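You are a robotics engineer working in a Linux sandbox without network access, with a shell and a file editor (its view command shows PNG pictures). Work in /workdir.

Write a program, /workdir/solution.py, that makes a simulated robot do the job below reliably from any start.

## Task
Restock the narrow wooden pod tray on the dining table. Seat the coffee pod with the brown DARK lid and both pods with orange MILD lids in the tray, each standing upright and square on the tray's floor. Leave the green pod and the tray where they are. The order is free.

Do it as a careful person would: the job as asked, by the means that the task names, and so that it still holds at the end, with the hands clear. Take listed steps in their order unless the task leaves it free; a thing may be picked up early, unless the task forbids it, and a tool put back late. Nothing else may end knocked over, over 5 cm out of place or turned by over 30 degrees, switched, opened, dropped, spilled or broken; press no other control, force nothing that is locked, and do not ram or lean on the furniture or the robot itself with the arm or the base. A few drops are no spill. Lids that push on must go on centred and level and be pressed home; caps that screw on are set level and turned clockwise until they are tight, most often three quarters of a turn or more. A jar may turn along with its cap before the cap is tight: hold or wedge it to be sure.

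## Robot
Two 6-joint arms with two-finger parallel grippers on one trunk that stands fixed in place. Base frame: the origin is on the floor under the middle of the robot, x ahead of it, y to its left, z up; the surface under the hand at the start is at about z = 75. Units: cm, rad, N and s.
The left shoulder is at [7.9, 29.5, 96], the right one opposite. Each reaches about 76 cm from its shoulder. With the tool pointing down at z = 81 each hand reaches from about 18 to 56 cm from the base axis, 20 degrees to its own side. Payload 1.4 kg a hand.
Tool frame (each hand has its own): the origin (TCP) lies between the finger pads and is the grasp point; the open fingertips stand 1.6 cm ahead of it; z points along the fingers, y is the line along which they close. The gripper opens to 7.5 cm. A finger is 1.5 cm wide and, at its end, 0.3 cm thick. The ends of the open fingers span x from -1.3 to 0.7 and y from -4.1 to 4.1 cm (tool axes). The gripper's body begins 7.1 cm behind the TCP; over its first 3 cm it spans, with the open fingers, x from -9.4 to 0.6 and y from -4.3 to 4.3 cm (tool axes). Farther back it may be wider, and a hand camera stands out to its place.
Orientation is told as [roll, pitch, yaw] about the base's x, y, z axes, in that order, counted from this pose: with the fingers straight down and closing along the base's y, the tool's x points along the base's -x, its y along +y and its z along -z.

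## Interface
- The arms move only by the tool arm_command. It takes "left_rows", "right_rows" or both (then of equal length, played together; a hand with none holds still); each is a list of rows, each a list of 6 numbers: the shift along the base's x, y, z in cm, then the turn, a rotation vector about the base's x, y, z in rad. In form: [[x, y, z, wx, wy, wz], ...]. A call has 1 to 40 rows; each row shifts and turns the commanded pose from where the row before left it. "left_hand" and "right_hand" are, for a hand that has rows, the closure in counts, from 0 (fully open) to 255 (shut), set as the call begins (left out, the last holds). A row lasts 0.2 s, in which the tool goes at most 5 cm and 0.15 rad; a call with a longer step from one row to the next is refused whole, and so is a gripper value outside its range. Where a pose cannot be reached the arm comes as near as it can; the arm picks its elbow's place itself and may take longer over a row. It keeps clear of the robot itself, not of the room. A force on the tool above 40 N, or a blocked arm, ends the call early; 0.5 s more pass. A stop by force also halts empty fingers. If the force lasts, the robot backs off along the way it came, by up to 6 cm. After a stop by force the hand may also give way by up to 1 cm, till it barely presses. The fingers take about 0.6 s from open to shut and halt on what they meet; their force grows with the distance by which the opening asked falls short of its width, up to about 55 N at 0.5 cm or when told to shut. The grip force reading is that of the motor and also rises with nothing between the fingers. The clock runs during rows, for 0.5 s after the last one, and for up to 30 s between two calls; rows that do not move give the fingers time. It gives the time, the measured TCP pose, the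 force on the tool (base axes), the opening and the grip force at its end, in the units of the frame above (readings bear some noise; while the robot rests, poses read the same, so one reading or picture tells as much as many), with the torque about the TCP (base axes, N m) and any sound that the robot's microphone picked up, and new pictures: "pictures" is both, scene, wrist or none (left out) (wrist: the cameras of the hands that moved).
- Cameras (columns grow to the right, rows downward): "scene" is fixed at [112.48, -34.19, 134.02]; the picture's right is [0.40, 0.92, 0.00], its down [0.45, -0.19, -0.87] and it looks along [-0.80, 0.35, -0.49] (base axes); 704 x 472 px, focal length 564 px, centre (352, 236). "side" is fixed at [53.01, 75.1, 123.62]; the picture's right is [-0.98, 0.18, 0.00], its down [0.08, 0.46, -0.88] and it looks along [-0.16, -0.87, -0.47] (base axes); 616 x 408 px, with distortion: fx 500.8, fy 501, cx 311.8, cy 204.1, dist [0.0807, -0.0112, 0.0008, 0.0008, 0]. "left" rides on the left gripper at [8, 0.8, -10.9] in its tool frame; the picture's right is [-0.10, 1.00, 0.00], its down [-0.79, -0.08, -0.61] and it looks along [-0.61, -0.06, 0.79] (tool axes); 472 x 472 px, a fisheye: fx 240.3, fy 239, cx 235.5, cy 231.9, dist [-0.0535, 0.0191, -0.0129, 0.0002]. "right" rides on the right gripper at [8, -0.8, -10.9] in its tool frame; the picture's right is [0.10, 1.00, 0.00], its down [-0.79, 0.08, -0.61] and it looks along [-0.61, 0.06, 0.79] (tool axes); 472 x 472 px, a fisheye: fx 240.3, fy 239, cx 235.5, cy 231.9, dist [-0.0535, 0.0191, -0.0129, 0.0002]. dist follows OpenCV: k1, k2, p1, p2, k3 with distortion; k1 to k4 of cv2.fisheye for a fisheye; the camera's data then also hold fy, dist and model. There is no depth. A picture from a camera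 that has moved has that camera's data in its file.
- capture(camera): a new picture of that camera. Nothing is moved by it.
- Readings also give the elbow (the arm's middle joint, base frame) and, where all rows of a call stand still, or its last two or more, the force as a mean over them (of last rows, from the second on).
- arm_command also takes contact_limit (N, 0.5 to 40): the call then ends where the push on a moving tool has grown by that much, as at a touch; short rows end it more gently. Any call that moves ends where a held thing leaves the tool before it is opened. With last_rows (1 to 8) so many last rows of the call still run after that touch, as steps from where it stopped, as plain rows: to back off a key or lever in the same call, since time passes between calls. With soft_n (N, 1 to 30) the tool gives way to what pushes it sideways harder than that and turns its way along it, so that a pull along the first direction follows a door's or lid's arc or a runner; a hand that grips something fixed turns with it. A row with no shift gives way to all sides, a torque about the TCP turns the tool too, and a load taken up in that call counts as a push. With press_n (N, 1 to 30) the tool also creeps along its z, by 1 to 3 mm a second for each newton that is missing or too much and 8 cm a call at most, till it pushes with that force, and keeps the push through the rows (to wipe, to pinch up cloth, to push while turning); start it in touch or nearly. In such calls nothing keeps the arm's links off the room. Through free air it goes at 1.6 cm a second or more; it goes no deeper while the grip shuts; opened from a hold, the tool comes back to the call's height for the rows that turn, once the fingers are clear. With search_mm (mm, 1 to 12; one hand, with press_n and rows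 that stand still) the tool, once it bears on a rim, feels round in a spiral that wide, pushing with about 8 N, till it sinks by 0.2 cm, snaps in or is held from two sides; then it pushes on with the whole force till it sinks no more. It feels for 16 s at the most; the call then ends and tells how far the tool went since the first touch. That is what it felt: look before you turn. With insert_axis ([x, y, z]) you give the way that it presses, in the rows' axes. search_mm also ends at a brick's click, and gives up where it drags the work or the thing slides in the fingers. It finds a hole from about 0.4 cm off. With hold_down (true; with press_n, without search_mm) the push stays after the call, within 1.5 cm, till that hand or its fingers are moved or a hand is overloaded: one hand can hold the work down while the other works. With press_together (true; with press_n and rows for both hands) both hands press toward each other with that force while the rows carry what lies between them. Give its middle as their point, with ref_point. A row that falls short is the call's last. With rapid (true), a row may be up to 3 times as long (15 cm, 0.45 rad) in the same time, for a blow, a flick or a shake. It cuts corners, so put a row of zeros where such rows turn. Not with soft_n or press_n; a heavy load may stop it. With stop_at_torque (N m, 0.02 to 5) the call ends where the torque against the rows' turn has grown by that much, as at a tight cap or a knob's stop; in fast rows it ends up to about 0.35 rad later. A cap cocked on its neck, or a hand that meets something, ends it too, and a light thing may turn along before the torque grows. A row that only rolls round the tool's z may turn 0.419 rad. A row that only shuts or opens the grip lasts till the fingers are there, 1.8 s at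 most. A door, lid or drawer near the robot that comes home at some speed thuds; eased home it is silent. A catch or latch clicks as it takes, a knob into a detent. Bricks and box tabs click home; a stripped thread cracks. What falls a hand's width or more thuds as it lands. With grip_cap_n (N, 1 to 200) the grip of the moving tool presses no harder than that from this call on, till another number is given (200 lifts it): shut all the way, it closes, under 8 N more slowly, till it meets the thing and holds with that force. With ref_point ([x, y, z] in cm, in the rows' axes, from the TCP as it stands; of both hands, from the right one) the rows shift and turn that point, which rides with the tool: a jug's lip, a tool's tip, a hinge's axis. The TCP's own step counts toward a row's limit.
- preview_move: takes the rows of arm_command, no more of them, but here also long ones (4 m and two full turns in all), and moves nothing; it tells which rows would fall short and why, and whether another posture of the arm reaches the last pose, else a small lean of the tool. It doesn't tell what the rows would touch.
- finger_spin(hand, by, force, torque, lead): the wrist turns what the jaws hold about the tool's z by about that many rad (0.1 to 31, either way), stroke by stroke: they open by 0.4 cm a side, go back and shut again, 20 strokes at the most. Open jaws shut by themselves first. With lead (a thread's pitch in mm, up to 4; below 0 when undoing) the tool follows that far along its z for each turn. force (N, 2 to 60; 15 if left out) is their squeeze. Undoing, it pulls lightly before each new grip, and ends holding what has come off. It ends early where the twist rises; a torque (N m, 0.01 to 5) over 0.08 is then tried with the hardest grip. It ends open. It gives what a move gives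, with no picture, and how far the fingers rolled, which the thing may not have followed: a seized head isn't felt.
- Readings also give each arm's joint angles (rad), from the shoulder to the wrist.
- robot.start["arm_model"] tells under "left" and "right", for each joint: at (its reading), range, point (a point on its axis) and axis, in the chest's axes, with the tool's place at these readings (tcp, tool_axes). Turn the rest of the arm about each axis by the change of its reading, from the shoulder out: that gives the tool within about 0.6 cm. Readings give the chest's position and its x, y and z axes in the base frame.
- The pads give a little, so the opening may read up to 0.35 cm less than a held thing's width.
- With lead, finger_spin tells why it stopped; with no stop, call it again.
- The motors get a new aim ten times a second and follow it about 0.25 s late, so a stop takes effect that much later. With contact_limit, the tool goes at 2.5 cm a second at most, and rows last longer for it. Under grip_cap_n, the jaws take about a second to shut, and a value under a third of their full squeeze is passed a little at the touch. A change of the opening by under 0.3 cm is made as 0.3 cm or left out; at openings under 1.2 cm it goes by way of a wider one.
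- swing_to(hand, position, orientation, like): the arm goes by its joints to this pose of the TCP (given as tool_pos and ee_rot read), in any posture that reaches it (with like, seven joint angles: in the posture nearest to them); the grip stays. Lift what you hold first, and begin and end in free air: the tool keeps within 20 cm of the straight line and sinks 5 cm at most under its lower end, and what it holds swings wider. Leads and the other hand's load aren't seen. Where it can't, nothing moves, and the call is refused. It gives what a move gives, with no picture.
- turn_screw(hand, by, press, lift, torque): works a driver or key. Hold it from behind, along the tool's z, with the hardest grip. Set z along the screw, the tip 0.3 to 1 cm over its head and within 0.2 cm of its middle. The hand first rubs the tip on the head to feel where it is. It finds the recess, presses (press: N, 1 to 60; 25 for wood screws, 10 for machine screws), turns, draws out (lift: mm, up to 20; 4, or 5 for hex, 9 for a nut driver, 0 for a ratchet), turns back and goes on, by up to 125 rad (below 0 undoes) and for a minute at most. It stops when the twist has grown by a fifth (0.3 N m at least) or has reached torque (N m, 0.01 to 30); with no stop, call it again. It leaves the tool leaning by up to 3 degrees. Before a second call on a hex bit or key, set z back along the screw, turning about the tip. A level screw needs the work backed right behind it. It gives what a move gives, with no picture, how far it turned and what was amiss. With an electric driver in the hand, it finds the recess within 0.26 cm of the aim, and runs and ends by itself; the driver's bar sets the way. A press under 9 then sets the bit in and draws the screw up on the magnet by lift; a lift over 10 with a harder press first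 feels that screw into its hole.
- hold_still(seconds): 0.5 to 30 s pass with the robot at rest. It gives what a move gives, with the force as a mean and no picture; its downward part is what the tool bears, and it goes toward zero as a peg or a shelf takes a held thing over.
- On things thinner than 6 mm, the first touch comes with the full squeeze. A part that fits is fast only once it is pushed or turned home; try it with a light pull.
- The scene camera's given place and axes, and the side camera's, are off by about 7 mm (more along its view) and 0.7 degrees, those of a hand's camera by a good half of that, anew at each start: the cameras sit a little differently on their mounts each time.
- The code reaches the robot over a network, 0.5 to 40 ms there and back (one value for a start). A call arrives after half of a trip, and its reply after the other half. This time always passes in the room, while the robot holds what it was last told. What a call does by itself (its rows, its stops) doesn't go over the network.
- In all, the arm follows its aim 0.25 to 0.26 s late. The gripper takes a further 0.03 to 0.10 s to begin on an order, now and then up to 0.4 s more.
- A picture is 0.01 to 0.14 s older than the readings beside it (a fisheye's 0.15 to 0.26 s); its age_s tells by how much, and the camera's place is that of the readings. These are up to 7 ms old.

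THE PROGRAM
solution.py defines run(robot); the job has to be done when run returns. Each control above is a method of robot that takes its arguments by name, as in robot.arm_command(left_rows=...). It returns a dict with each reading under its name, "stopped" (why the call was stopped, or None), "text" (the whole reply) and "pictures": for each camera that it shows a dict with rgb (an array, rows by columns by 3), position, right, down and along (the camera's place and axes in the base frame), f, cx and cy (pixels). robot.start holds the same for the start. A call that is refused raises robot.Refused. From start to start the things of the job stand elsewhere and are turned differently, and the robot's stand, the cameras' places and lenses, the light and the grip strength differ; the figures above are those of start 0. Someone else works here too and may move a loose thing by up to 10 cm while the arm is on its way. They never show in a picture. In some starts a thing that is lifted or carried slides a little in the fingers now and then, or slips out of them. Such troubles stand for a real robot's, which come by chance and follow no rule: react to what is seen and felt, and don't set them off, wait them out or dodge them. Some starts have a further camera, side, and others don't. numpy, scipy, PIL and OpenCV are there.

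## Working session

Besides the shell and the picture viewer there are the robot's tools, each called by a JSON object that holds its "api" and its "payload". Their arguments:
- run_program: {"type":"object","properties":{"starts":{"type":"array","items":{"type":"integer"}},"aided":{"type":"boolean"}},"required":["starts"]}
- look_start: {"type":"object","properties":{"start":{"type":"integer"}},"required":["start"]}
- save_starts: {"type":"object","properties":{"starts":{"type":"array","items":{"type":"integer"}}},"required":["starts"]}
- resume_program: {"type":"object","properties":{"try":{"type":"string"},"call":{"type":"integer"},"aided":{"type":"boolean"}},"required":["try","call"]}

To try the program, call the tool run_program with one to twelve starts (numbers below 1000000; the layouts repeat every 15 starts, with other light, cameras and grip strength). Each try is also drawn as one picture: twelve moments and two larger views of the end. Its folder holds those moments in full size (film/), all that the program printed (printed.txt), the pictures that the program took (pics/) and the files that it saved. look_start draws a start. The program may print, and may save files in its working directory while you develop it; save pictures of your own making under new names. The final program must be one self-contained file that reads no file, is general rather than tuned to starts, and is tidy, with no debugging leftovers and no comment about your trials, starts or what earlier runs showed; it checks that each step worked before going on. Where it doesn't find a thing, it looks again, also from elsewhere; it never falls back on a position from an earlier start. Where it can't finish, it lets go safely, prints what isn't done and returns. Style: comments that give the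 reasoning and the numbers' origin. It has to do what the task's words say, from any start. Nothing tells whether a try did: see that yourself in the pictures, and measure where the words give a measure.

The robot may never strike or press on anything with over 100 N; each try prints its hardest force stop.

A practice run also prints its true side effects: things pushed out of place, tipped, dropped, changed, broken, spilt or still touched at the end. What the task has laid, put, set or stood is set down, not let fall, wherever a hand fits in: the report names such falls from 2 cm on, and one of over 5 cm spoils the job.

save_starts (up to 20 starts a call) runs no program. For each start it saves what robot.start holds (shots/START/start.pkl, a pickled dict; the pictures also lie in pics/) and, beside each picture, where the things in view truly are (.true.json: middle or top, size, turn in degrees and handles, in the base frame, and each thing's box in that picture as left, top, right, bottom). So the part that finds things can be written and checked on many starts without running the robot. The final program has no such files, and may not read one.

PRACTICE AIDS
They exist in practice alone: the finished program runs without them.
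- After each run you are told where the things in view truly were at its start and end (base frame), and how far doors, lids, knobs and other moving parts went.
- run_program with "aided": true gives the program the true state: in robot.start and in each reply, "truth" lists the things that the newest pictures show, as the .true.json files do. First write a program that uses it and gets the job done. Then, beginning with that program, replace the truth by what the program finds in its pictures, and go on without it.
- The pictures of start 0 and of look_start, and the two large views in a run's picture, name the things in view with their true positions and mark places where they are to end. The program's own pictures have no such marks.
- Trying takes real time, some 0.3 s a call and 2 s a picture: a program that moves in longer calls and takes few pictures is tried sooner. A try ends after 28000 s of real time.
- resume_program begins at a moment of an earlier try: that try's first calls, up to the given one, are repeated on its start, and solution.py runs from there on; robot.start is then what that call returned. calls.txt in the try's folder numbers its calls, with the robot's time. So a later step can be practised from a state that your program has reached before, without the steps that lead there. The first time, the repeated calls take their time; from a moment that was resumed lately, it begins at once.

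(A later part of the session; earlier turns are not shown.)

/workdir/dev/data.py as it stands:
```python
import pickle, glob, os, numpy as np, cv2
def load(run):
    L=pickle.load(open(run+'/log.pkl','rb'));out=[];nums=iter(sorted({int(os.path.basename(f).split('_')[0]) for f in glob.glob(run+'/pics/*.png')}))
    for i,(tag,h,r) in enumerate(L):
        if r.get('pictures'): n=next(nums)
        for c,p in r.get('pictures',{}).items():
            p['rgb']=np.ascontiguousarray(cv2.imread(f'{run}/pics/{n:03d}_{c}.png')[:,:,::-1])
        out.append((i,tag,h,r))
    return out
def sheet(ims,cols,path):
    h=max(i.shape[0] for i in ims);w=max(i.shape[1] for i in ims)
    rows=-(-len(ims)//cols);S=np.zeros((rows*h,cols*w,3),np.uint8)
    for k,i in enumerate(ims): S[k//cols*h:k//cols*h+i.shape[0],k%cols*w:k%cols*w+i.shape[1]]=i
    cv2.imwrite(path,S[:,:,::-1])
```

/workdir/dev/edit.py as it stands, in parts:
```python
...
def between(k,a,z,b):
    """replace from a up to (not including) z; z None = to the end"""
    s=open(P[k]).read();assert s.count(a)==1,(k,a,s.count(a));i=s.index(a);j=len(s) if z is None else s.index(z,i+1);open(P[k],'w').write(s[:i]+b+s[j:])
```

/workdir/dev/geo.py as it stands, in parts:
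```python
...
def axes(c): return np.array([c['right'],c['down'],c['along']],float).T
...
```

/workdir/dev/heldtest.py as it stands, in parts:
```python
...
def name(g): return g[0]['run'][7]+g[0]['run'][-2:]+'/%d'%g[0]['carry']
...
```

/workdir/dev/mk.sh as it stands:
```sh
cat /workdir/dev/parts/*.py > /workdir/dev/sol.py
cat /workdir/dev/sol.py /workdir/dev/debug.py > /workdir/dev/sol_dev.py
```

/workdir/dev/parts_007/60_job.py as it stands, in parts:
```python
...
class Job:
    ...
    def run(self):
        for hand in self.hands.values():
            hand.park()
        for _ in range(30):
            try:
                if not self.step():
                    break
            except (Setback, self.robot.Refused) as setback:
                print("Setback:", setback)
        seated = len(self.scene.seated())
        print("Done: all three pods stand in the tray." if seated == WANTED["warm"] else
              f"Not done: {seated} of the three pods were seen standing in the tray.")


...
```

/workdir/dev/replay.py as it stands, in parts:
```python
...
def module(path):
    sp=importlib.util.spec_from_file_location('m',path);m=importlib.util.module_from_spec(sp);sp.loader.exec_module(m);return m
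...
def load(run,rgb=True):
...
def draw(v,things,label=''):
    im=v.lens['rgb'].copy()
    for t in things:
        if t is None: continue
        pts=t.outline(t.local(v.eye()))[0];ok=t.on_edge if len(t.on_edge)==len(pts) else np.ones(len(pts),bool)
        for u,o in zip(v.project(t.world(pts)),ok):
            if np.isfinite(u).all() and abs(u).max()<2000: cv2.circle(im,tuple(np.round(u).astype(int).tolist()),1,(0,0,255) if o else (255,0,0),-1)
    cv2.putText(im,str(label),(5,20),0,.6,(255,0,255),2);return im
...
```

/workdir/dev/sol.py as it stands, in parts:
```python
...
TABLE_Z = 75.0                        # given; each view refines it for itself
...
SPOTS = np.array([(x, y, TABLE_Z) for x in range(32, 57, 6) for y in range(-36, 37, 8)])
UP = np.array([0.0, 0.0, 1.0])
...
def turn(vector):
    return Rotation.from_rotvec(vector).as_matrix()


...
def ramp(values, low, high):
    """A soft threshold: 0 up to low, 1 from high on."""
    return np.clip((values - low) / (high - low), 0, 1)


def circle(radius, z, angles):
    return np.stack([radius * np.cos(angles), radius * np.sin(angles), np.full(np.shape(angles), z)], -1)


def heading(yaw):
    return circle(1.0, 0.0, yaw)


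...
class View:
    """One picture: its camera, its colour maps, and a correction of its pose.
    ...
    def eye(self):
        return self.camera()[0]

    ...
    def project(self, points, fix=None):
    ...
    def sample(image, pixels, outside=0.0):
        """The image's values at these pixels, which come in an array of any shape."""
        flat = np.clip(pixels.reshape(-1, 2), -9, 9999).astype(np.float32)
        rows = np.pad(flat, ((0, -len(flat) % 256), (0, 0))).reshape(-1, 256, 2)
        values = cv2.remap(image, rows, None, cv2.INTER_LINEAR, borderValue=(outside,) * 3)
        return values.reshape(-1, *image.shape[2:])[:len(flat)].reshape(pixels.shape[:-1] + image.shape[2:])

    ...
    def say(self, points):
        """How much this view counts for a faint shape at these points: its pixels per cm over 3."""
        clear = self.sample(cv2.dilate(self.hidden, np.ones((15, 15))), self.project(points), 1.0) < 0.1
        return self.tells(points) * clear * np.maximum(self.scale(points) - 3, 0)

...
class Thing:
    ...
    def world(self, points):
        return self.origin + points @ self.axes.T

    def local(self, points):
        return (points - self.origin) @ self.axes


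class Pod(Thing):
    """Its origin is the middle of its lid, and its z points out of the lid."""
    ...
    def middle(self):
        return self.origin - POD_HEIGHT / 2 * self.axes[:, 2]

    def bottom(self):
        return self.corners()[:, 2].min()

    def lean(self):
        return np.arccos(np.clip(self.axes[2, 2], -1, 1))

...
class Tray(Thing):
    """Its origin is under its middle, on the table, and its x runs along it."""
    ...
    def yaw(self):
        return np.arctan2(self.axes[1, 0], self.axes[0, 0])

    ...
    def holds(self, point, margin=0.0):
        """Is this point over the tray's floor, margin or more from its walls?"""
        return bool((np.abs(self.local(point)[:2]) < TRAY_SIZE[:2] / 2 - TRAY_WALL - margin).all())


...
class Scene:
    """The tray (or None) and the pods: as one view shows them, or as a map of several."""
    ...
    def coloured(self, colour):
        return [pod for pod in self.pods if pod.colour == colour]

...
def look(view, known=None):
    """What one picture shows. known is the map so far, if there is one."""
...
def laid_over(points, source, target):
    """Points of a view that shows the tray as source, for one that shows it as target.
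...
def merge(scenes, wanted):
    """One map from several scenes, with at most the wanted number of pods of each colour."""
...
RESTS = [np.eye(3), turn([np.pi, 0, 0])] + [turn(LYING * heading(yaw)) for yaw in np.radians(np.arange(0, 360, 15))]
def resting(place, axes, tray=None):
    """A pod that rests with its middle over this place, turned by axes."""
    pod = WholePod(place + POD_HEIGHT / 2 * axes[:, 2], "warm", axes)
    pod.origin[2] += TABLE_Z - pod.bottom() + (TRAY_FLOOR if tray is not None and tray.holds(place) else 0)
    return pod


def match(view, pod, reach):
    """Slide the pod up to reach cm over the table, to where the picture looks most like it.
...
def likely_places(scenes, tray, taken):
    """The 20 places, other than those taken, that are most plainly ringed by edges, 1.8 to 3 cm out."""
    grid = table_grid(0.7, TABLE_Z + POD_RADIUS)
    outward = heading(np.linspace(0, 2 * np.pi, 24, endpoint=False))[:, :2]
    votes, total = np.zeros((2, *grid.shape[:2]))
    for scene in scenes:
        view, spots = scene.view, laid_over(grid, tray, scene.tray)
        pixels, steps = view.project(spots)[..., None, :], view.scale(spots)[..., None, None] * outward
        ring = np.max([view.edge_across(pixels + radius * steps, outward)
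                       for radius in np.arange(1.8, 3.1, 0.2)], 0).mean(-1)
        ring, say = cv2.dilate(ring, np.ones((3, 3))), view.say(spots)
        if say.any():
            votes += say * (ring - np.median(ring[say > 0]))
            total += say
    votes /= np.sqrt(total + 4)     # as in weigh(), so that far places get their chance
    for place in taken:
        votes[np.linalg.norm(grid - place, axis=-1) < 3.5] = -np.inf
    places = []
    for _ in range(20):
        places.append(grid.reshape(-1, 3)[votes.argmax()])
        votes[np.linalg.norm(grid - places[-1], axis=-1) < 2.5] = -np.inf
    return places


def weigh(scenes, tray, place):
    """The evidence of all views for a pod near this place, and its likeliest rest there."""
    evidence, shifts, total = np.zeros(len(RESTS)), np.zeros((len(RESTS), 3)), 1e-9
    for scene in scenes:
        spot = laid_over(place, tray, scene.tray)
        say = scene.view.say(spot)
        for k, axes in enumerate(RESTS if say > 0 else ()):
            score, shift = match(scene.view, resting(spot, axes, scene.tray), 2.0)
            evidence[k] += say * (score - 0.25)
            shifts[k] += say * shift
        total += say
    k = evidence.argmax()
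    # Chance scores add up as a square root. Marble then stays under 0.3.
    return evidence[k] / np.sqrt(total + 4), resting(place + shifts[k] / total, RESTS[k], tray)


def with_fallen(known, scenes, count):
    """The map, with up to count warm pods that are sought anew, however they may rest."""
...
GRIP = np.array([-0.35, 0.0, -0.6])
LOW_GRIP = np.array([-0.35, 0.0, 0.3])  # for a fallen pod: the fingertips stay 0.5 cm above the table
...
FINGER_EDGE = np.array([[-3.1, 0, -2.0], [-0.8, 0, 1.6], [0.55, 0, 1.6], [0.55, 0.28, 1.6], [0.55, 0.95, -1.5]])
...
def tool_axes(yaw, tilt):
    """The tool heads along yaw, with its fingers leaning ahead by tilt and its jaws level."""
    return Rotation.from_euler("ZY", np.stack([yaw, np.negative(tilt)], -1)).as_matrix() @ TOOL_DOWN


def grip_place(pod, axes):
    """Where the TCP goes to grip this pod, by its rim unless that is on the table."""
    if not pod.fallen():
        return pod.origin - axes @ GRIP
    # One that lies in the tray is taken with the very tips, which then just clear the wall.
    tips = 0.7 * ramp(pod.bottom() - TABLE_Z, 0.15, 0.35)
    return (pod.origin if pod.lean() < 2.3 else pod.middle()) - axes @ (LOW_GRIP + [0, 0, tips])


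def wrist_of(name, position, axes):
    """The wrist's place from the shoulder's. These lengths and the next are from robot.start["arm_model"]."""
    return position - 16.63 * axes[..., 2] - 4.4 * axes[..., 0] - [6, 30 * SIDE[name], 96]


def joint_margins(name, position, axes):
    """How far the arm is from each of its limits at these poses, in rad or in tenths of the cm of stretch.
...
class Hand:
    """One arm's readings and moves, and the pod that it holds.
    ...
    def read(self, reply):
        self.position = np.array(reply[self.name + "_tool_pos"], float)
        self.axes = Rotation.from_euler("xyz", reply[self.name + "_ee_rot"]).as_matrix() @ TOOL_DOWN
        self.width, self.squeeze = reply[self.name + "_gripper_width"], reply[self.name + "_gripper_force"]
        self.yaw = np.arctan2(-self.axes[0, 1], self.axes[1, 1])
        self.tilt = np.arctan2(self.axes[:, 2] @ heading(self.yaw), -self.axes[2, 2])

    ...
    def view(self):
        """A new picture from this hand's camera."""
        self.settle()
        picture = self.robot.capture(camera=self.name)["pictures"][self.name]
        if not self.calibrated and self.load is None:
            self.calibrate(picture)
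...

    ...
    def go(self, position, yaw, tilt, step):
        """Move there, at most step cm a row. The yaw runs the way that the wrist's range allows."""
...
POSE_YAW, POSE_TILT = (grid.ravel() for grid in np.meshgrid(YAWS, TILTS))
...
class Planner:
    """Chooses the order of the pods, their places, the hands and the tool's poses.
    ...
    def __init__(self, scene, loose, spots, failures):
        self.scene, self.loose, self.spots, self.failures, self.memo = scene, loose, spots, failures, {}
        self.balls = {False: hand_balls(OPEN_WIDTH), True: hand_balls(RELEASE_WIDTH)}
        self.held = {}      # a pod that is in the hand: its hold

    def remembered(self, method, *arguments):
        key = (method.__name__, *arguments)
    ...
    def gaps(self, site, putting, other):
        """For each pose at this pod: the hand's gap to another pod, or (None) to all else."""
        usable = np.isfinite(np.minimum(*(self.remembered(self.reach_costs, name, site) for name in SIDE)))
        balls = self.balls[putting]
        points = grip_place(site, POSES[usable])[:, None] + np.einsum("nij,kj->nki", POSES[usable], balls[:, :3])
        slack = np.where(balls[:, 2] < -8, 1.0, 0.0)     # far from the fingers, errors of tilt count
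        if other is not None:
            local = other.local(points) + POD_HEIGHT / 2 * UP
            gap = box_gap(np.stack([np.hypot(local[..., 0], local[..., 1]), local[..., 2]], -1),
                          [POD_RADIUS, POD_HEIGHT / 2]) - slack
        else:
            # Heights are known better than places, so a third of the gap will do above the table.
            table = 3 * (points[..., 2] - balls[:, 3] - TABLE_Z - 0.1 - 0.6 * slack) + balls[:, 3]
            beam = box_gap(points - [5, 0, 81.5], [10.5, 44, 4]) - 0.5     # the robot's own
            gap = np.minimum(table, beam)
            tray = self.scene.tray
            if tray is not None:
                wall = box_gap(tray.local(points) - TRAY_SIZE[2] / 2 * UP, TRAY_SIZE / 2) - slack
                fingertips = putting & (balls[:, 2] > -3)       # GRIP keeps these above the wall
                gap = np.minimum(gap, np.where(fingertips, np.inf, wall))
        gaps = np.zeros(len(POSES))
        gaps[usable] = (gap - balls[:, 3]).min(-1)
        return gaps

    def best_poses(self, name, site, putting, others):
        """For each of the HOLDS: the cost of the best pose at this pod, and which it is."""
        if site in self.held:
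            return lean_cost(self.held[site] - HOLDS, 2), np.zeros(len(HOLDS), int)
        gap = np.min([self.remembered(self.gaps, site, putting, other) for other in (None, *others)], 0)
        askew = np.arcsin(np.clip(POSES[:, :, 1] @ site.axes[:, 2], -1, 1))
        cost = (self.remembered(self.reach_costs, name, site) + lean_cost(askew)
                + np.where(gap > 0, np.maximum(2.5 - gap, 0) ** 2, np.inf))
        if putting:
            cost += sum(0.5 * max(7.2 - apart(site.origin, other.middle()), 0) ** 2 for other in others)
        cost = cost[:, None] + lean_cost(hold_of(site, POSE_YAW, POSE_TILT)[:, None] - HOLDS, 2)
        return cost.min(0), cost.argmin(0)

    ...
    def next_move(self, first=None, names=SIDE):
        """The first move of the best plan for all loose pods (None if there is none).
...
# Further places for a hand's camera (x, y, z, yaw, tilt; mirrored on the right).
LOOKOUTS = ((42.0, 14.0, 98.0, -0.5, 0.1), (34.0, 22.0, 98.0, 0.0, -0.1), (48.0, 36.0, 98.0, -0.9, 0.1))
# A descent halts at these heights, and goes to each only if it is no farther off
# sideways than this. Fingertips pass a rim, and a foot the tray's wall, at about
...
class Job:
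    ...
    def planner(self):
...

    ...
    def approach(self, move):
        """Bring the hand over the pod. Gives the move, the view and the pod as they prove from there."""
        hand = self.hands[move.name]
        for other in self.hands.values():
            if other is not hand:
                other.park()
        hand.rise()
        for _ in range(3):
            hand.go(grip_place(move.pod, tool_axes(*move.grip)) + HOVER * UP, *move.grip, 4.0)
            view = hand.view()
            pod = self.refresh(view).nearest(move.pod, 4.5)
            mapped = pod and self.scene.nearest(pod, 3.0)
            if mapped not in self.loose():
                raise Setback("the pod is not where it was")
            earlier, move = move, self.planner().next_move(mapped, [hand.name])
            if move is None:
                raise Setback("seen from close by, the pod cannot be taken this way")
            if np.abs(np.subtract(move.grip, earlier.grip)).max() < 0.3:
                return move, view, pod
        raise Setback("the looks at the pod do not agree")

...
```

```bash
cd /workdir; cat > dev/tfind2.py <<'E'
import sys;sys.path.insert(0,'/workdir/dev')
from replay import *
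M=module('/workdir/dev/sol.py')
def get(run,lo,hi):
    L=load(run)
    class Rb: start=L[0][2]
    H={n:M.Hand(Rb,n) for n in M.SIDE};scenes=[];T={}
    for i in range(lo,min(hi+1,len(L))):
        n,k,r=L[i]
        if n!='capture': continue
        c=k['camera']
        for t in r['truth']:
            if 'coffee' in t['name']: T[tuple(t['centre'])]=t['tilt']
        if c in H: H[c].read(next(L[j][2] for j in range(i,-1,-1) if c+'_tool_pos' in L[j][2]))
        s=M.look(M.View(r['pictures'][c],H.get(c)));s.call=i;scenes.append(s)
    W=M.merge(scenes,M.WANTED);scenes.sort(key=lambda s:-s.view.hidden.sum());return W,list({tuple(s.view.origin):s for s in scenes}.values()),T
def woodness(scenes,W,pod):
    out=[]
    for s in scenes:
        spot=M.laid_over(pod.middle(),W.tray,s.tray);say=s.view.say(spot)
        if say>1:
            p=M.resting(spot,pod.axes,s.tray);sc,sh=M.match(s.view,p,2.0);p.origin=p.origin+sh;eye=p.local(s.view.eye())
            a,d=np.meshgrid(np.arctan2(eye[1],eye[0])+np.linspace(-.7,.7,4),np.linspace(1,3.8,5))
            cup=s.view.project(p.world(M.circle(1.95,0,a.ravel())-d.reshape(-1,1)*M.UP))
            out.append((round(float(say)),round(float(sc),2),round(float(s.view.sample(s.view.maps['wood'],cup).mean()),2)))
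    return out
if __name__=='__main__':
  for run,lo,hi in (('runs/021_start110',198,235),('runs/021_start107',97,135),('runs/021_start142',125,165),('runs/015_start30',161,195),('runs/021_start145',84,118)):
    W,scenes,T=get(run,lo,hi);F=M.with_fallen(W,scenes,3);print(run,{c:t for c,t in T.items() if t>10})
    for p in F.coloured('warm'): print('  ',p.middle(),round(np.degrees(p.lean())),'%.2f'%M.weigh(scenes,W.tray,p.middle())[0],woodness(scenes,W,p))
    if '110' in run:
        print([p[:2].round().tolist() for p in M.likely_places(scenes,W.tray,[p.middle() for p in W.coloured('warm')])])
        ims=[draw(s.view,[M.resting(M.laid_over(np.array([63.3,20.2,77.3]),W.tray,s.tray),M.RESTS[1])],s.call) for s in scenes if s.view.say(M.laid_over(np.array([63.3,20.2,77.3]),W.tray,s.tray))>0];sheet(ims,3,'dev/m0.png')
E
OMP_NUM_THREADS=1 timeout 570 python3 dev/tfind2.py
```

```text
runs/021_start110 {(63.3, 20.2, 77.3): 180}
   [ 45.11 -20.46  77.8 ] 0 2.97 [(3, 0.8, 0.31), (4, 0.86, 0.52), (2, 0.81, 0.9), (1, 0.72, 0.85), (4, 0.88, 0.78), (8, 0.95, 0.35), (3, 0.66, 0.88), (3, 0.77, 0.19)]
   [54.93 -8.35 77.8 ] 0 1.59 [(2, 0.79, 0.26), (2, 0.63, 0.86), (3, 0.97, 0.47), (4, 0.63, 0.74), (3, 0.7, 0.2)]
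   [ 48.49 -17.89  77.49] 83 0.71 [(3, 0.44, 1.0), (3, 0.61, 1.0), (2, 0.09, 0.45), (1, 0.07, 0.25), (4, 0.47, 1.0), (7, 0.62, 1.0), (3, 0.02, 0.92), (3, 0.24, 0.94)]
[[42.0, -22.0], [45.0, -8.0], [40.0, -7.0], [47.0, -7.0], [50.0, -15.0], [44.0, -24.0], [47.0, -3.0], [42.0, -5.0], [45.0, -6.0], [43.0, -42.0], [29.0, -6.0], [27.0, -51.0], [38.0, -43.0], [48.0, -18.0], [57.0, 6.0], [40.0, -3.0], [58.0, -6.0], [44.0, -38.0], [55.0, 27.0], [61.0, 23.0]]
runs/021_start107 {(58.1, -3.4, 77.5): 82}
   [ 46.3  -19.96  77.3 ] 0 3.27 [(3, 0.69, 0.0), (3, 0.94, 0.0), (1, 0.99, 0.01), (2, 1.03, 0.01), (4, 0.88, 0.0), (4, 0.96, 0.0), (4, 0.47, 0.0), (7, 1.02, 0.0), (3, 0.82, 0.0)]
   [42.62 -6.7  77.8 ] 0 2.53 [(3, 0.6, 0.5), (2, 0.8, 0.8), (3, 0.85, 0.87), (1, 0.38, 0.7), (3, 0.83, 0.34), (2, 0.71, 0.32), (4, 0.81, 0.46), (6, 0.86, 0.28), (2, 0.77, 0.2)]
   [59.08 -4.68 77.47] 83 2.00 [(1, 0.33, 0.0), (2, 0.85, 0.12), (3, 0.78, 0.0), (3, 0.75, 0.0), (6, 0.85, 0.16), (2, 0.66, 0.02)]
runs/021_start142 {(58.8, 15.5, 77.5): 82}
   [58.4  22.78 77.8 ] 0 2.59 [(2, 0.95, 0.65), (2, 0.93, 0.79), (3, 0.88, 0.86), (3, 0.96, 0.59), (6, 0.86, 0.33), (3, 0.77, 0.76), (1, 0.56, 0.4)]
   [59.43  6.87 77.8 ] 0 1.35 [(2, 0.96, 0.87), (3, 0.92, 0.87), (3, 0.65, 0.69), (1, 0.61, 0.33)]
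   [58.64 14.84 77.47] 83 1.33 [(1, 0.4, 0.0), (2, 0.6, 0.01), (2, 0.26, 0.23), (2, 0.73, 0.18), (6, 0.6, 0.12), (3, 0.88, 0.0), (1, 0.24, 0.19)]
runs/015_start30 {(38.9, 5.8, 77.5): 82}
   [45.43  2.25 77.8 ] 0 2.51 [(3, 0.86, 0.46), (4, 0.7, 1.0), (1, 0.67, 0.94), (6, 0.9, 0.8), (1, 0.88, 0.27), (3, 0.88, 0.4), (4, 0.63, 0.69), (2, 0.8, 0.43)]
   [38.37  5.55 77.49] 83 2.44 [(3, 0.77, 0.0), (3, 0.64, 0.0), (4, 0.68, 0.0), (2, 0.52, 0.12), (2, 0.41, 0.19), (8, 0.91, 0.0), (1, 0.15, 0.51), (1, 0.56, 0.01), (3, 0.67, 0.0), (4, 0.94, 0.0), (1, 0.07, 0.01)]
   [60.97 28.66 77.3 ] 0 1.87 [(3, 0.93, 0.0), (2, 0.88, 0.0), (3, 0.56, 0.0), (5, 0.9, 0.0), (1, 0.83, 0.0)]
runs/021_start145 {(56.3, -23.9, 77.0): 82}
   [ 36.61 -17.56  77.3 ] 0 3.42 [(3, 0.96, 0.0), (2, 1.1, 0.12), (2, 1.11, 0.1), (4, 0.93, 0.0), (4, 0.95, 0.0), (2, 0.9, 0.18), (3, 0.81, 0.0), (5, 0.99, 0.0), (3, 0.91, 0.32)]
   [55.14 -9.15 77.8 ] 0 2.14 [(2, 0.85, 0.51), (1, 0.82, 0.88), (4, 0.8, 0.6), (3, 0.86, 0.91), (3, 0.94, 0.42), (4, 0.67, 0.83)]
   [ 55.74 -23.56  76.97] 83 0.65 [(3, 0.51, 0.0), (2, 0.33, 0.0), (3, 0.74, 0.0)]
```

View /workdir/dev/m0.png

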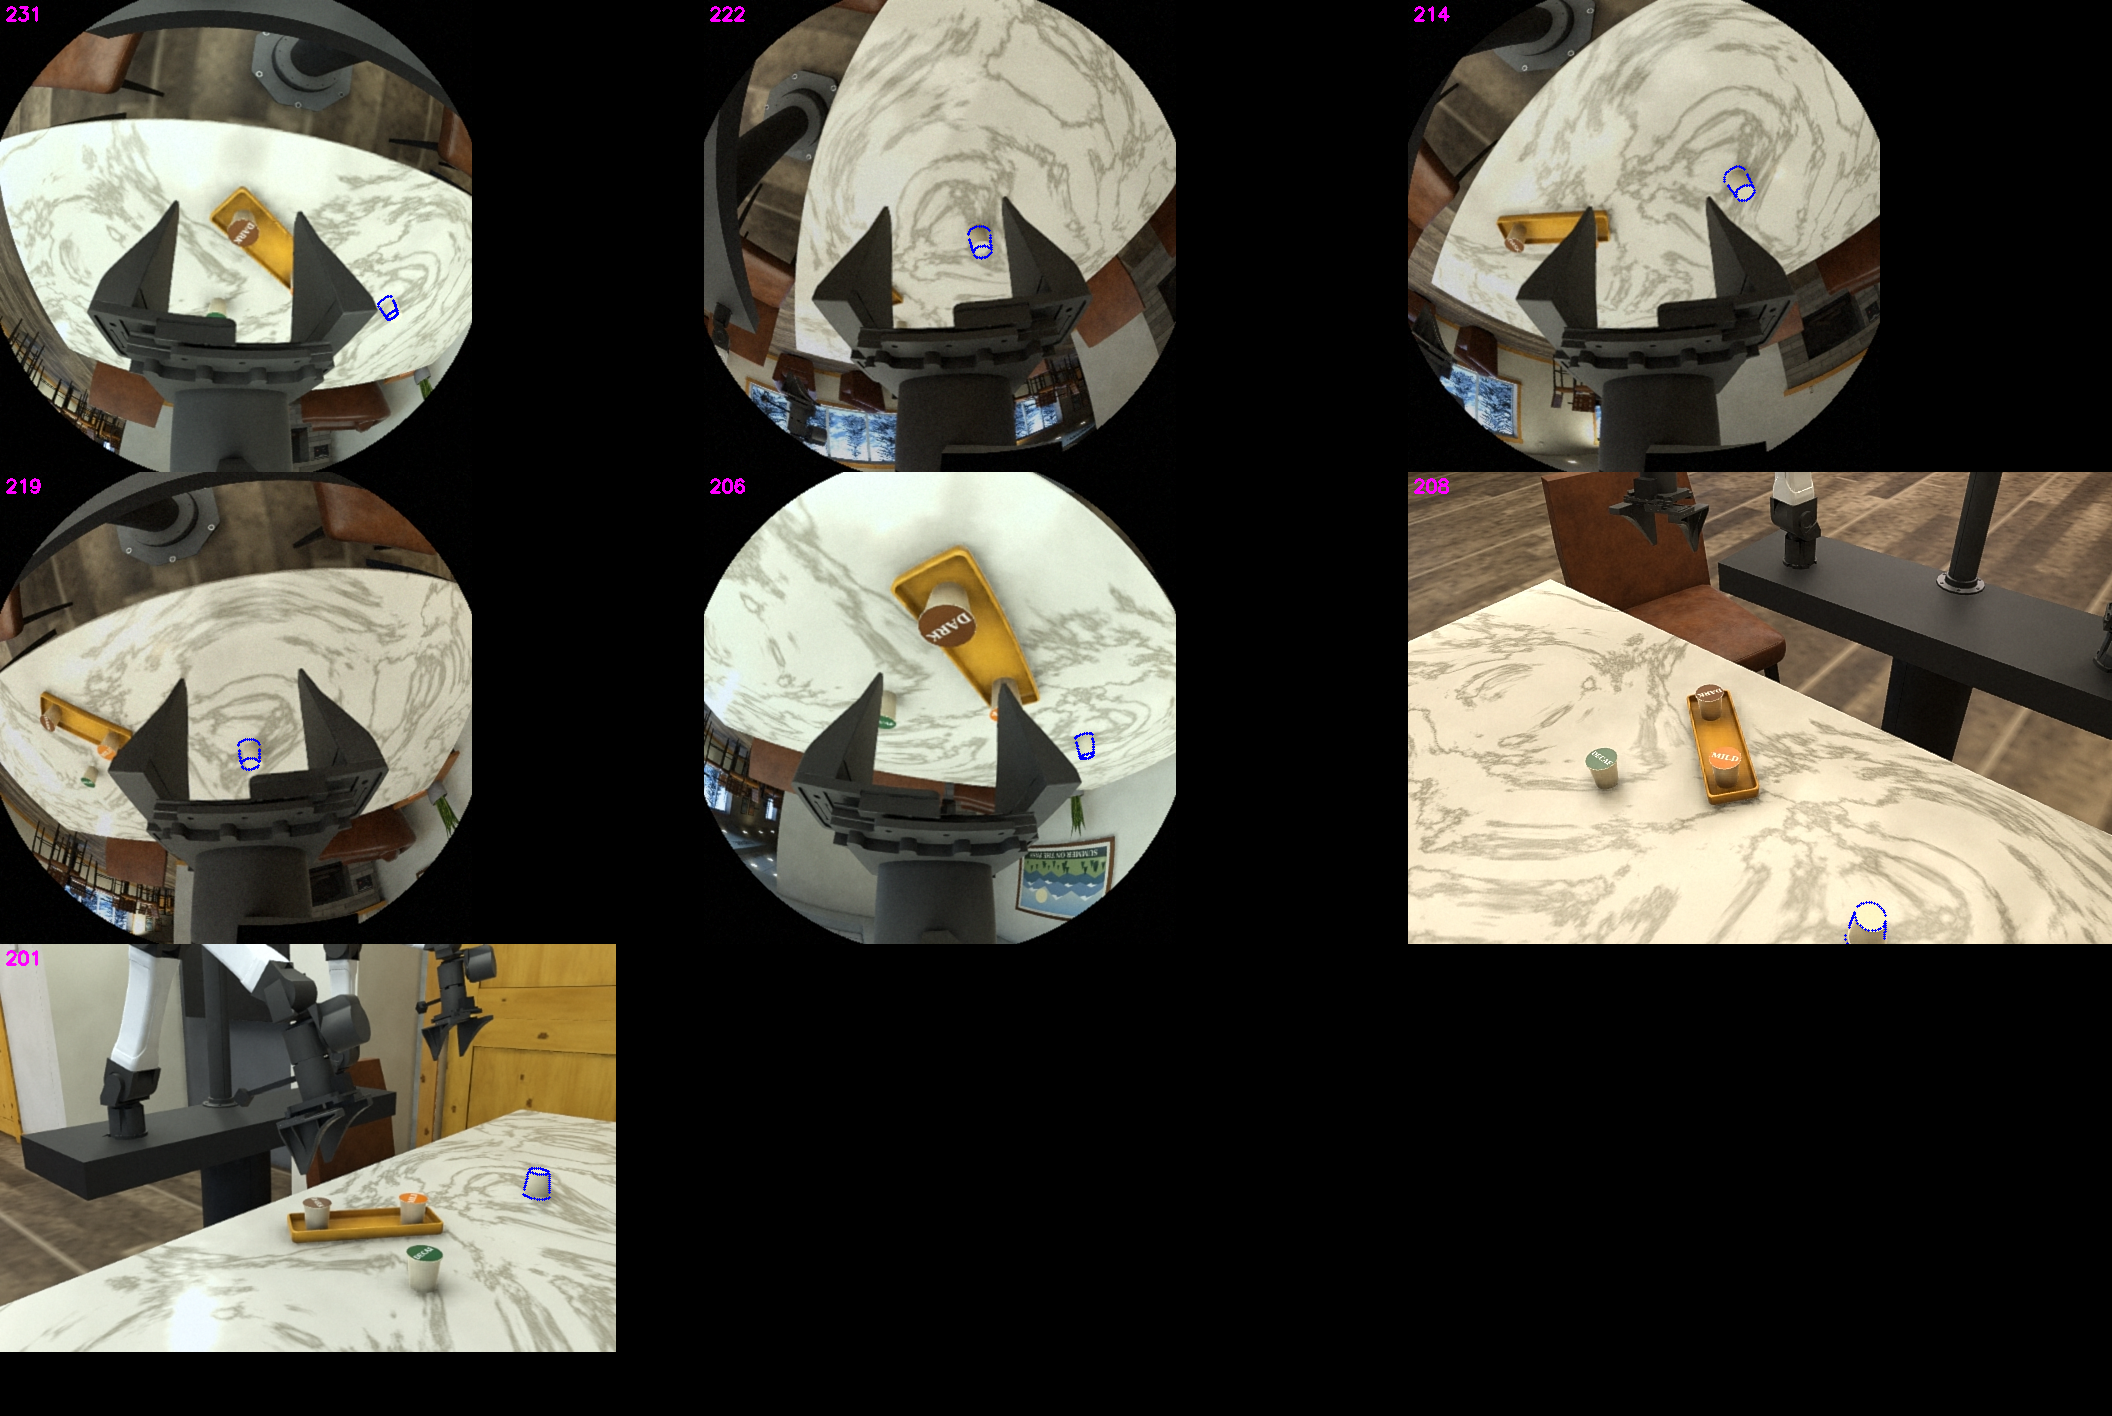

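```bash
cd /workdir; python3 - <<'E'
import sys;sys.path.insert(0,'dev');from edit import *
sub('F','"""The 20 places, other','"""The 30 places, other')
sub('F','for _ in range(20):','for _ in range(30):')
sub('F','''            evidence[k] += say * (score - 0.25)
''','''            if k > 1:       # the tray's own walls can pass for a lying cup's sides
                score -= 0.5 * scene.view.sample(scene.view.maps["wood"], scene.view.project(spot + shift + 0.5 * UP))
            evidence[k] += say * (score - 0.25)
''')
between('H','    # One that lies in the tray is taken with the very tips','def wrist_of(','''    point = pod.origin if pod.lean() < 2.3 else pod.middle()
    # In the tray that point is 0.8 cm above the walls. It is taken 0.5 cm from the
    # tips, toward their lower corner, which then just clears the walls at any tilt.
    tips = 0.8 * axes[..., 2] + (0.23 - 0.4 * axes[..., 2:, 0]) * axes[..., 0]
    return point - axes @ LOW_GRIP - tips * ramp(pod.bottom() - TABLE_Z, 0.15, 0.35)


''')
sub('P','''                fingertips = putting & (balls[:, 2] > -3)       # GRIP keeps these above the wall
''','''                fingertips = tray.holds(site.middle()) & (balls[:, 2] > -3)     # grip_place() sees to these
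''')
sub('P','''        self.held = {}      # a pod that is in the hand: its hold
''','''        self.held = {}      # a pod that is in the hand: its hold
        self.begun = {}     # a pod whose grip is to stay as it is, if it can: its yaw and tilt
''')
sub('P','''        if putting:
            cost += sum(''','''        if site in self.begun:
            cost += 15 * (np.abs(np.c_[POSE_YAW, POSE_TILT] - self.begun[site]).max(1) > 0.25)
        if putting:
            cost += sum(''')
sub('J','''        for _ in range(3):
            hand.go(grip_place(move.pod''','''        for changes in range(3):
            hand.go(grip_place(move.pod''')
sub('J','''            earlier, move = move, self.planner().next_move(mapped, [hand.name])
''','''            planner = self.planner()
            if changes:         # don't waver between ways that are about as good
                planner.begun[mapped] = move.grip
            earlier, move = move, planner.next_move(mapped, [hand.name])
''')
sub('J','''LOOKOUTS = ((42.0, 14.0, 98.0, -0.5, 0.1), (34.0, 22.0, 98.0, 0.0, -0.1), (48.0, 36.0, 98.0, -0.9, 0.1))
''','''LOOKOUTS = ((42.0, 14.0, 98.0, -0.5, 0.1), (34.0, 22.0, 98.0, 0.0, -0.1), (44.0, 36.0, 98.0, -0.9, 0.1),
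            (62.0, 18.0, 96.0, -0.2, 0.7))
''')
E
sh dev/mk.sh; awk 'length>118' dev/sol.py; cat > dev/tplan4.py <<'E'
# plans for a pod that lies in the tray, over the layouts
import sys,pickle,time;sys.path.insert(0,'/workdir/dev')
import numpy as np
from replay import module
from multiprocessing import Pool
M=module('/workdir/dev/sol.py')
def one(s):
    d=pickle.load(open(f'/workdir/shots/{s}/start.pkl','rb'));V=[M.View(d['pictures'][c]) for c in('scene','side')];S=[M.look(v) for v in V];W=M.merge(S,M.WANTED)
    spots=M.SPOTS[sum(map(M.bareness,V)).min(1)>2];out=f'{s} tray {W.tray.origin[:2].round()} {np.degrees(W.tray.yaw()):.0f} '
    st=[M.Pod(W.tray.world(np.array([x,0,5.1])),'warm') for x in(-7.8,7.8)]
    for a in (0,90,180,270):
        p=M.resting(W.tray.origin,M.turn(M.LYING*M.heading(W.tray.yaw()+np.radians(a+90))),W.tray);sc=M.Scene(W.tray,st+W.coloured('green')+[p]);t=time.time()
        m=M.Planner(sc,[p],spots,[]).next_move()
        out+='| NONE ' if m is None else f'| {m.name[0]} {m.cost:.0f} {"" if m.seats else "H%.0f"%np.degrees(m.goal.lean())} {np.degrees([*m.grip,*m.put]).round().astype(int).tolist()} '
        out+=f'{time.time()-t:.0f}s '
    return out
with Pool(2) as p: print(*p.map(one,range(15),1),sep='\n')
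E
OMP_NUM_THREADS=1 timeout 570 python3 dev/tplan4.py; python3 -c "
import sys;sys.path.insert(0,'dev');import sol as S,numpy as np
for L in S.LOOKOUTS+(S.PARK,): print(S.joint_margins('left',np.array(L[:3]),S.tool_axes(*L[3:])).round(2))
p=S.resting(np.array([50,0,75.]),S.RESTS[2],S.Tray(50,0,0))
for t in np.radians([-40,-20,0,20,35,55]):
    A=S.tool_axes(0.,t);P=S.grip_place(p,A);print(round(np.degrees(t)),((p.origin-P)@A).round(2),(P[2]+(S.FINGER_EDGE@A[2]).min()).round(2))
"
```

```text
0 tray [45.  2.] 154 | l 7  [-22, 40, 60, -40] 1s | r 9  [68, 50, 150, -25] 1s | l 2 H83 [-22, 15, -90, 15] 3s | l 6  [68, -40, -45, 40] 1s 
1 tray [43.  2.] 97 | l 9  [-82, 50, 75, -25] 1s | r 9  [7, 50, -60, -25] 1s | r 9  [-82, -35, 68, 45] 1s | l 5 H83 [7, 10, -90, 10] 3s 
2 tray [50. -5.] 9 | r 3 H83 [7, 20, -90, 20] 2s | l 12  [-82, 50, 82, -30] 0s | r 7  [7, 40, -82, -40] 0s | r 7  [-82, -35, 38, 45] 0s 
3 tray [44. -3.] 157 | l 7  [-22, 40, 68, -40] 1s | r 9  [68, 50, -53, -25] 1s | l 1 H83 [-22, 20, -90, 20] 2s | l 6  [68, -40, -45, 40] 1s 
4 tray [40. -0.] 133 | l 6  [-45, 40, -135, -40] 1s | l 6  [-135, -35, -75, 45] 1s | r 8  [-45, -20, 45, 55] 1s | l 8  [45, -25, -15, 50] 1s 
5 tray [ 49. -15.] 51 | r 3 H83 [53, 10, -90, 10] 3s | r 8  [135, -40, 22, 40] 1s | r 8  [53, 40, 135, -40] 1s | r 5 H83 [-38, 5, -60, 5] 6s 
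6 tray [54.  6.] 84 | l 7  [82, -35, -68, 45] 0s | l 9  [-7, 50, 82, -25] 0s | r 16  [-82, -35, 53, 45] 0s | l 6 H83 [-7, 25, -90, 25] 8s 
7 tray [59. 16.] 94 | l 8  [98, -40, -53, 40] 0s | l 10  [7, 50, 98, -25] 0s | l 9 H83 [-75, 30, 90, 30] 37s | l 7 H83 [7, 30, 90, 30] 33s 
8 tray [51. -5.] 162 | r 10  [-15, 50, 135, -25] 0s | r 10  [75, 50, 135, -25] 0s | r 4 H83 [-15, 25, -90, 20] 2s | l 9  [75, -40, -45, 40] 0s 
9 tray [61. -4.] 76 | r 13 H83 [60, 45, 60, 45] 19s | r 17  [-15, 40, -98, -40] 0s | r 12  [-98, -35, 45, 45] 0s | r 10 H83 [-15, 50, 60, 45] 20s 
10 tray [48. -9.] -0 | l 8 H83 [-7, 35, 90, 35] 10s | l 11  [-90, 50, 75, -30] 0s | r 7  [0, 40, -90, -40] 1s | r 7  [-90, -40, 22, 40] 1s 
11 tray [ 39. -15.] 5 | r 11  [7, -15, 38, 55] 1s | r 6  [98, -30, 38, 50] 1s | r 6  [7, 50, 98, -30] 1s | r 6  [-82, -40, 30, 40] 1s 
12 tray [42. -3.] 18 | r 2 H83 [15, 5, -90, 5] 2s | l 9  [-75, 50, -142, -25] 1s | r 7  [15, 40, -68, -40] 1s | r 7  [-75, -35, 45, 45] 1s 
13 tray [42.  2.] -2 | r 4 H83 [0, 15, -82, 10] 3s | l 8  [82, -40, -30, 40] 1s | l 9  [0, 40, 75, -40] 1s | r 10  [90, 50, 150, -25] 1s 
14 tray [52.  1.] 22 | r 4 H83 [22, 30, -90, 30] 4s | l 11  [-68, 50, -150, -25] 0s | r 10  [22, 45, -82, -35] 0s | r 12  [-82, -35, 53, 45] 0s 
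[0.42 2.11 1.99 0.13 1.52 1.97]
[0.94 1.86 1.58 0.08 1.51 1.82]
[0.58 2.02 1.85 0.13 1.45 1.06]
[0.35 2.28 2.07 0.82 1.52 2.04]
[1.47 1.55 1.26 0.37 1.42 1.49]
-40 [-0.38  0.    1.1 ] 77.13
-20 [-0.26  0.    1.1 ] 77.13
0 [-0.12  0.    1.1 ] 77.29
20 [0.02 0.   1.1 ] 77.13
35 [0.11 0.   1.1 ] 77.12
55 [0.21 0.   1.1 ] 77.22
```

```bash
cd /workdir; ls; ls dev runs; wc -l solution.py dev/sol.py; diff solution.py dev/sol.py | head -300
```

```text
dev
pics
runs
shots
solution.py
start0
dev:
aided1.py
bench.py
bench0.py
bench1.py
bench2.py
cand.pkl
col.py
col2.py
data.py
debug.py
edit.py
ends.py
f1.py
f2.py
f3.py
f4.py
f5.py
fallen.py
fing.py
geo.py
heldset.py
heldtest.py
heldtest2.py
heldtest3.py
inhand.py
kin.py
lg.py
lj.py
m0.png
m1.png
m2.py
m3.py
mk.sh
parts
parts_007
rep.py
replay.py
rows.pkl
show.py
sol.py
sol_013.py
sol_016.py
sol_018.py
sol_020.py
sol_dev.py
summ.py
t.sh
tbow.py
tcal.py
tcand.py
tcand2.py
tfind.py
tfind2.py
theld.py
theld4.py
tload.py
tlook.py
tpath.py
tpick.py
tplan.py
tplan2.py
tplan3.py
tplan4.py
trel.py
tring.py
tshots.py
v1.py
x_cap.py
x_deep.py
x_drop.py
x_drop2.py
x_noside.py
x_slip.py
x_slip2.py
x_slip3.py

runs:
002_start0
003_start1
003_start10
003_start11
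003_start12
003_start2
003_start3
003_start4
003_start5
003_start6
003_start7
003_start8
003_start9
004_start3
004_start7
005_start22
005_start25
006_start19
006_start23
006_start25
006_start28
007_start30
007_start31
007_start32
007_start33
007_start35
007_start36
007_start37
007_start39
007_start40
007_start41
007_start42
007_start44
008_start44
009_start44
010_start30
010_start44
011_start45
011_start47
011_start49
011_start51
011_start52
011_start54
012_start32
012_start35
012_start36
012_start40
013_start30
013_start31
013_start33
013_start39
014_start30
015_start30
015_start31
016_start60
016_start61
016_start62
016_start63
016_start64
016_start65
016_start66
016_start67
016_start68
016_start69
016_start70
016_start71
017_start72
017_start73
017_start74
017_start75
017_start77
017_start79
017_start80
017_start81
017_start82
017_start83
017_start84
017_start86
018_start100
018_start102
018_start104
018_start75
018_start77
018_start83
018_start91
018_start93
018_start95
018_start96
018_start97
018_start99
019_start105
019_start106
019_start107
019_start109
019_start110
019_start111
019_start113
019_start115
019_start116
019_start118
020_start120
020_start122
020_start125
020_start126
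020_start127
020_start128
020_start129
020_start130
020_start131
020_start132
020_start133
020_start134
021_start107
021_start110
021_start113
021_start116
021_start136
021_start138
021_start139
021_start142
021_start145
021_start147
  1638 solution.py
  1656 dev/sol.py
  3294 total
656,657c656,658
<                 # It may have rolled, or lean on the tray's wall.
<                 pod = WholePod(pod.origin + shift, "warm", pod.axes, (FREE, FREE, 0.15, 0.1, 0.1, 0.2))
---
>                 # On its side it may have rolled, or lean on the tray's wall; on its lid it is square.
>                 turns = (0.1, 0.1, 0.2) if pod.lean() < 2.3 else (0, 0, 0)
>                 pod = WholePod(pod.origin + shift, "warm", pod.axes, (FREE, FREE, 0.15, *turns))
757,758c758,759
< def likely_places(scenes, tray):
<     """The 20 places that are most plainly ringed by edges, 1.8 to 3 cm out, in all the views."""
---
> def likely_places(scenes, tray, taken):
>     """The 30 places, other than those taken, that are most plainly ringed by edges, 1.8 to 3 cm out."""
761c762
<     votes = np.zeros(grid.shape[:2])
---
>     votes, total = np.zeros((2, *grid.shape[:2]))
769a771,774
>             total += say
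>     votes /= np.sqrt(total + 4)     # as in weigh(), so that far places get their chance
>     for place in taken:
>         votes[np.linalg.norm(grid - place, axis=-1) < 3.5] = -np.inf
771c776
<     for _ in range(20):
---
>     for _ in range(30):
784a790,791
>             if k > 1:       # the tray's own walls can pass for a lying cup's sides
>                 score -= 0.5 * scene.view.sample(scene.view.maps["wood"], scene.view.project(spot + shift + 0.5 * UP))
799,800c806,809
<     places = [pod.middle() for pod in standing] + likely_places(scenes, known.tray)
<     weighed = sorted((weigh(scenes, known.tray, place) for place in places), key=lambda pair: -pair[0])
---
>     weighed = [weigh(scenes, known.tray, pod.middle()) for pod in standing]
>     taken = [pod.middle() for evidence, pod in weighed if evidence > 1.2]       # beyond doubt
>     weighed += [weigh(scenes, known.tray, place) for place in likely_places(scenes, known.tray, taken)]
>     weighed.sort(key=lambda pair: -pair[0])
860,862c869,873
<     # One that lies in the tray is taken with the very tips, which then just clear the wall.
<     tips = 0.7 * ramp(pod.bottom() - TABLE_Z, 0.15, 0.35)
<     return (pod.origin if pod.lean() < 2.3 else pod.middle()) - axes @ (LOW_GRIP + [0, 0, tips])
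---
>     point = pod.origin if pod.lean() < 2.3 else pod.middle()
>     # In the tray that point is 0.8 cm above the walls. It is taken 0.5 cm from the
>     # tips, toward their lower corner, which then just clears the walls at any tilt.
>     tips = 0.8 * axes[..., 2] + (0.23 - 0.4 * axes[..., 2:, 0]) * axes[..., 0]
>     return point - axes @ LOW_GRIP - tips * ramp(pod.bottom() - TABLE_Z, 0.15, 0.35)
1160a1172
>         self.begun = {}     # a pod whose grip is to stay as it is, if it can: its yaw and tilt
1198c1210
<                 fingertips = putting & (balls[:, 2] > -3)       # GRIP keeps these above the wall
---
>                 fingertips = tray.holds(site.middle()) & (balls[:, 2] > -3)     # grip_place() sees to these
1211a1224,1225
>         if site in self.begun:
>             cost += 15 * (np.abs(np.c_[POSE_YAW, POSE_TILT] - self.begun[site]).max(1) > 0.25)
1296c1310,1311
< LOOKOUTS = ((42.0, 14.0, 98.0, -0.5, 0.1), (34.0, 22.0, 98.0, 0.0, -0.1), (48.0, 36.0, 98.0, -0.9, 0.1))
---
> LOOKOUTS = ((42.0, 14.0, 98.0, -0.5, 0.1), (34.0, 22.0, 98.0, 0.0, -0.1), (44.0, 36.0, 98.0, -0.9, 0.1),
>             (62.0, 18.0, 96.0, -0.2, 0.7))
1434c1449
<         for _ in range(3):
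---
>         for changes in range(3):
1441c1456,1459
<             earlier, move = move, self.planner().next_move(mapped, [hand.name])
---
>             planner = self.planner()
>             if changes:         # don't waver between ways that are about as good
>                 planner.begun[mapped] = move.grip
>             earlier, move = move, planner.next_move(mapped, [hand.name])
```

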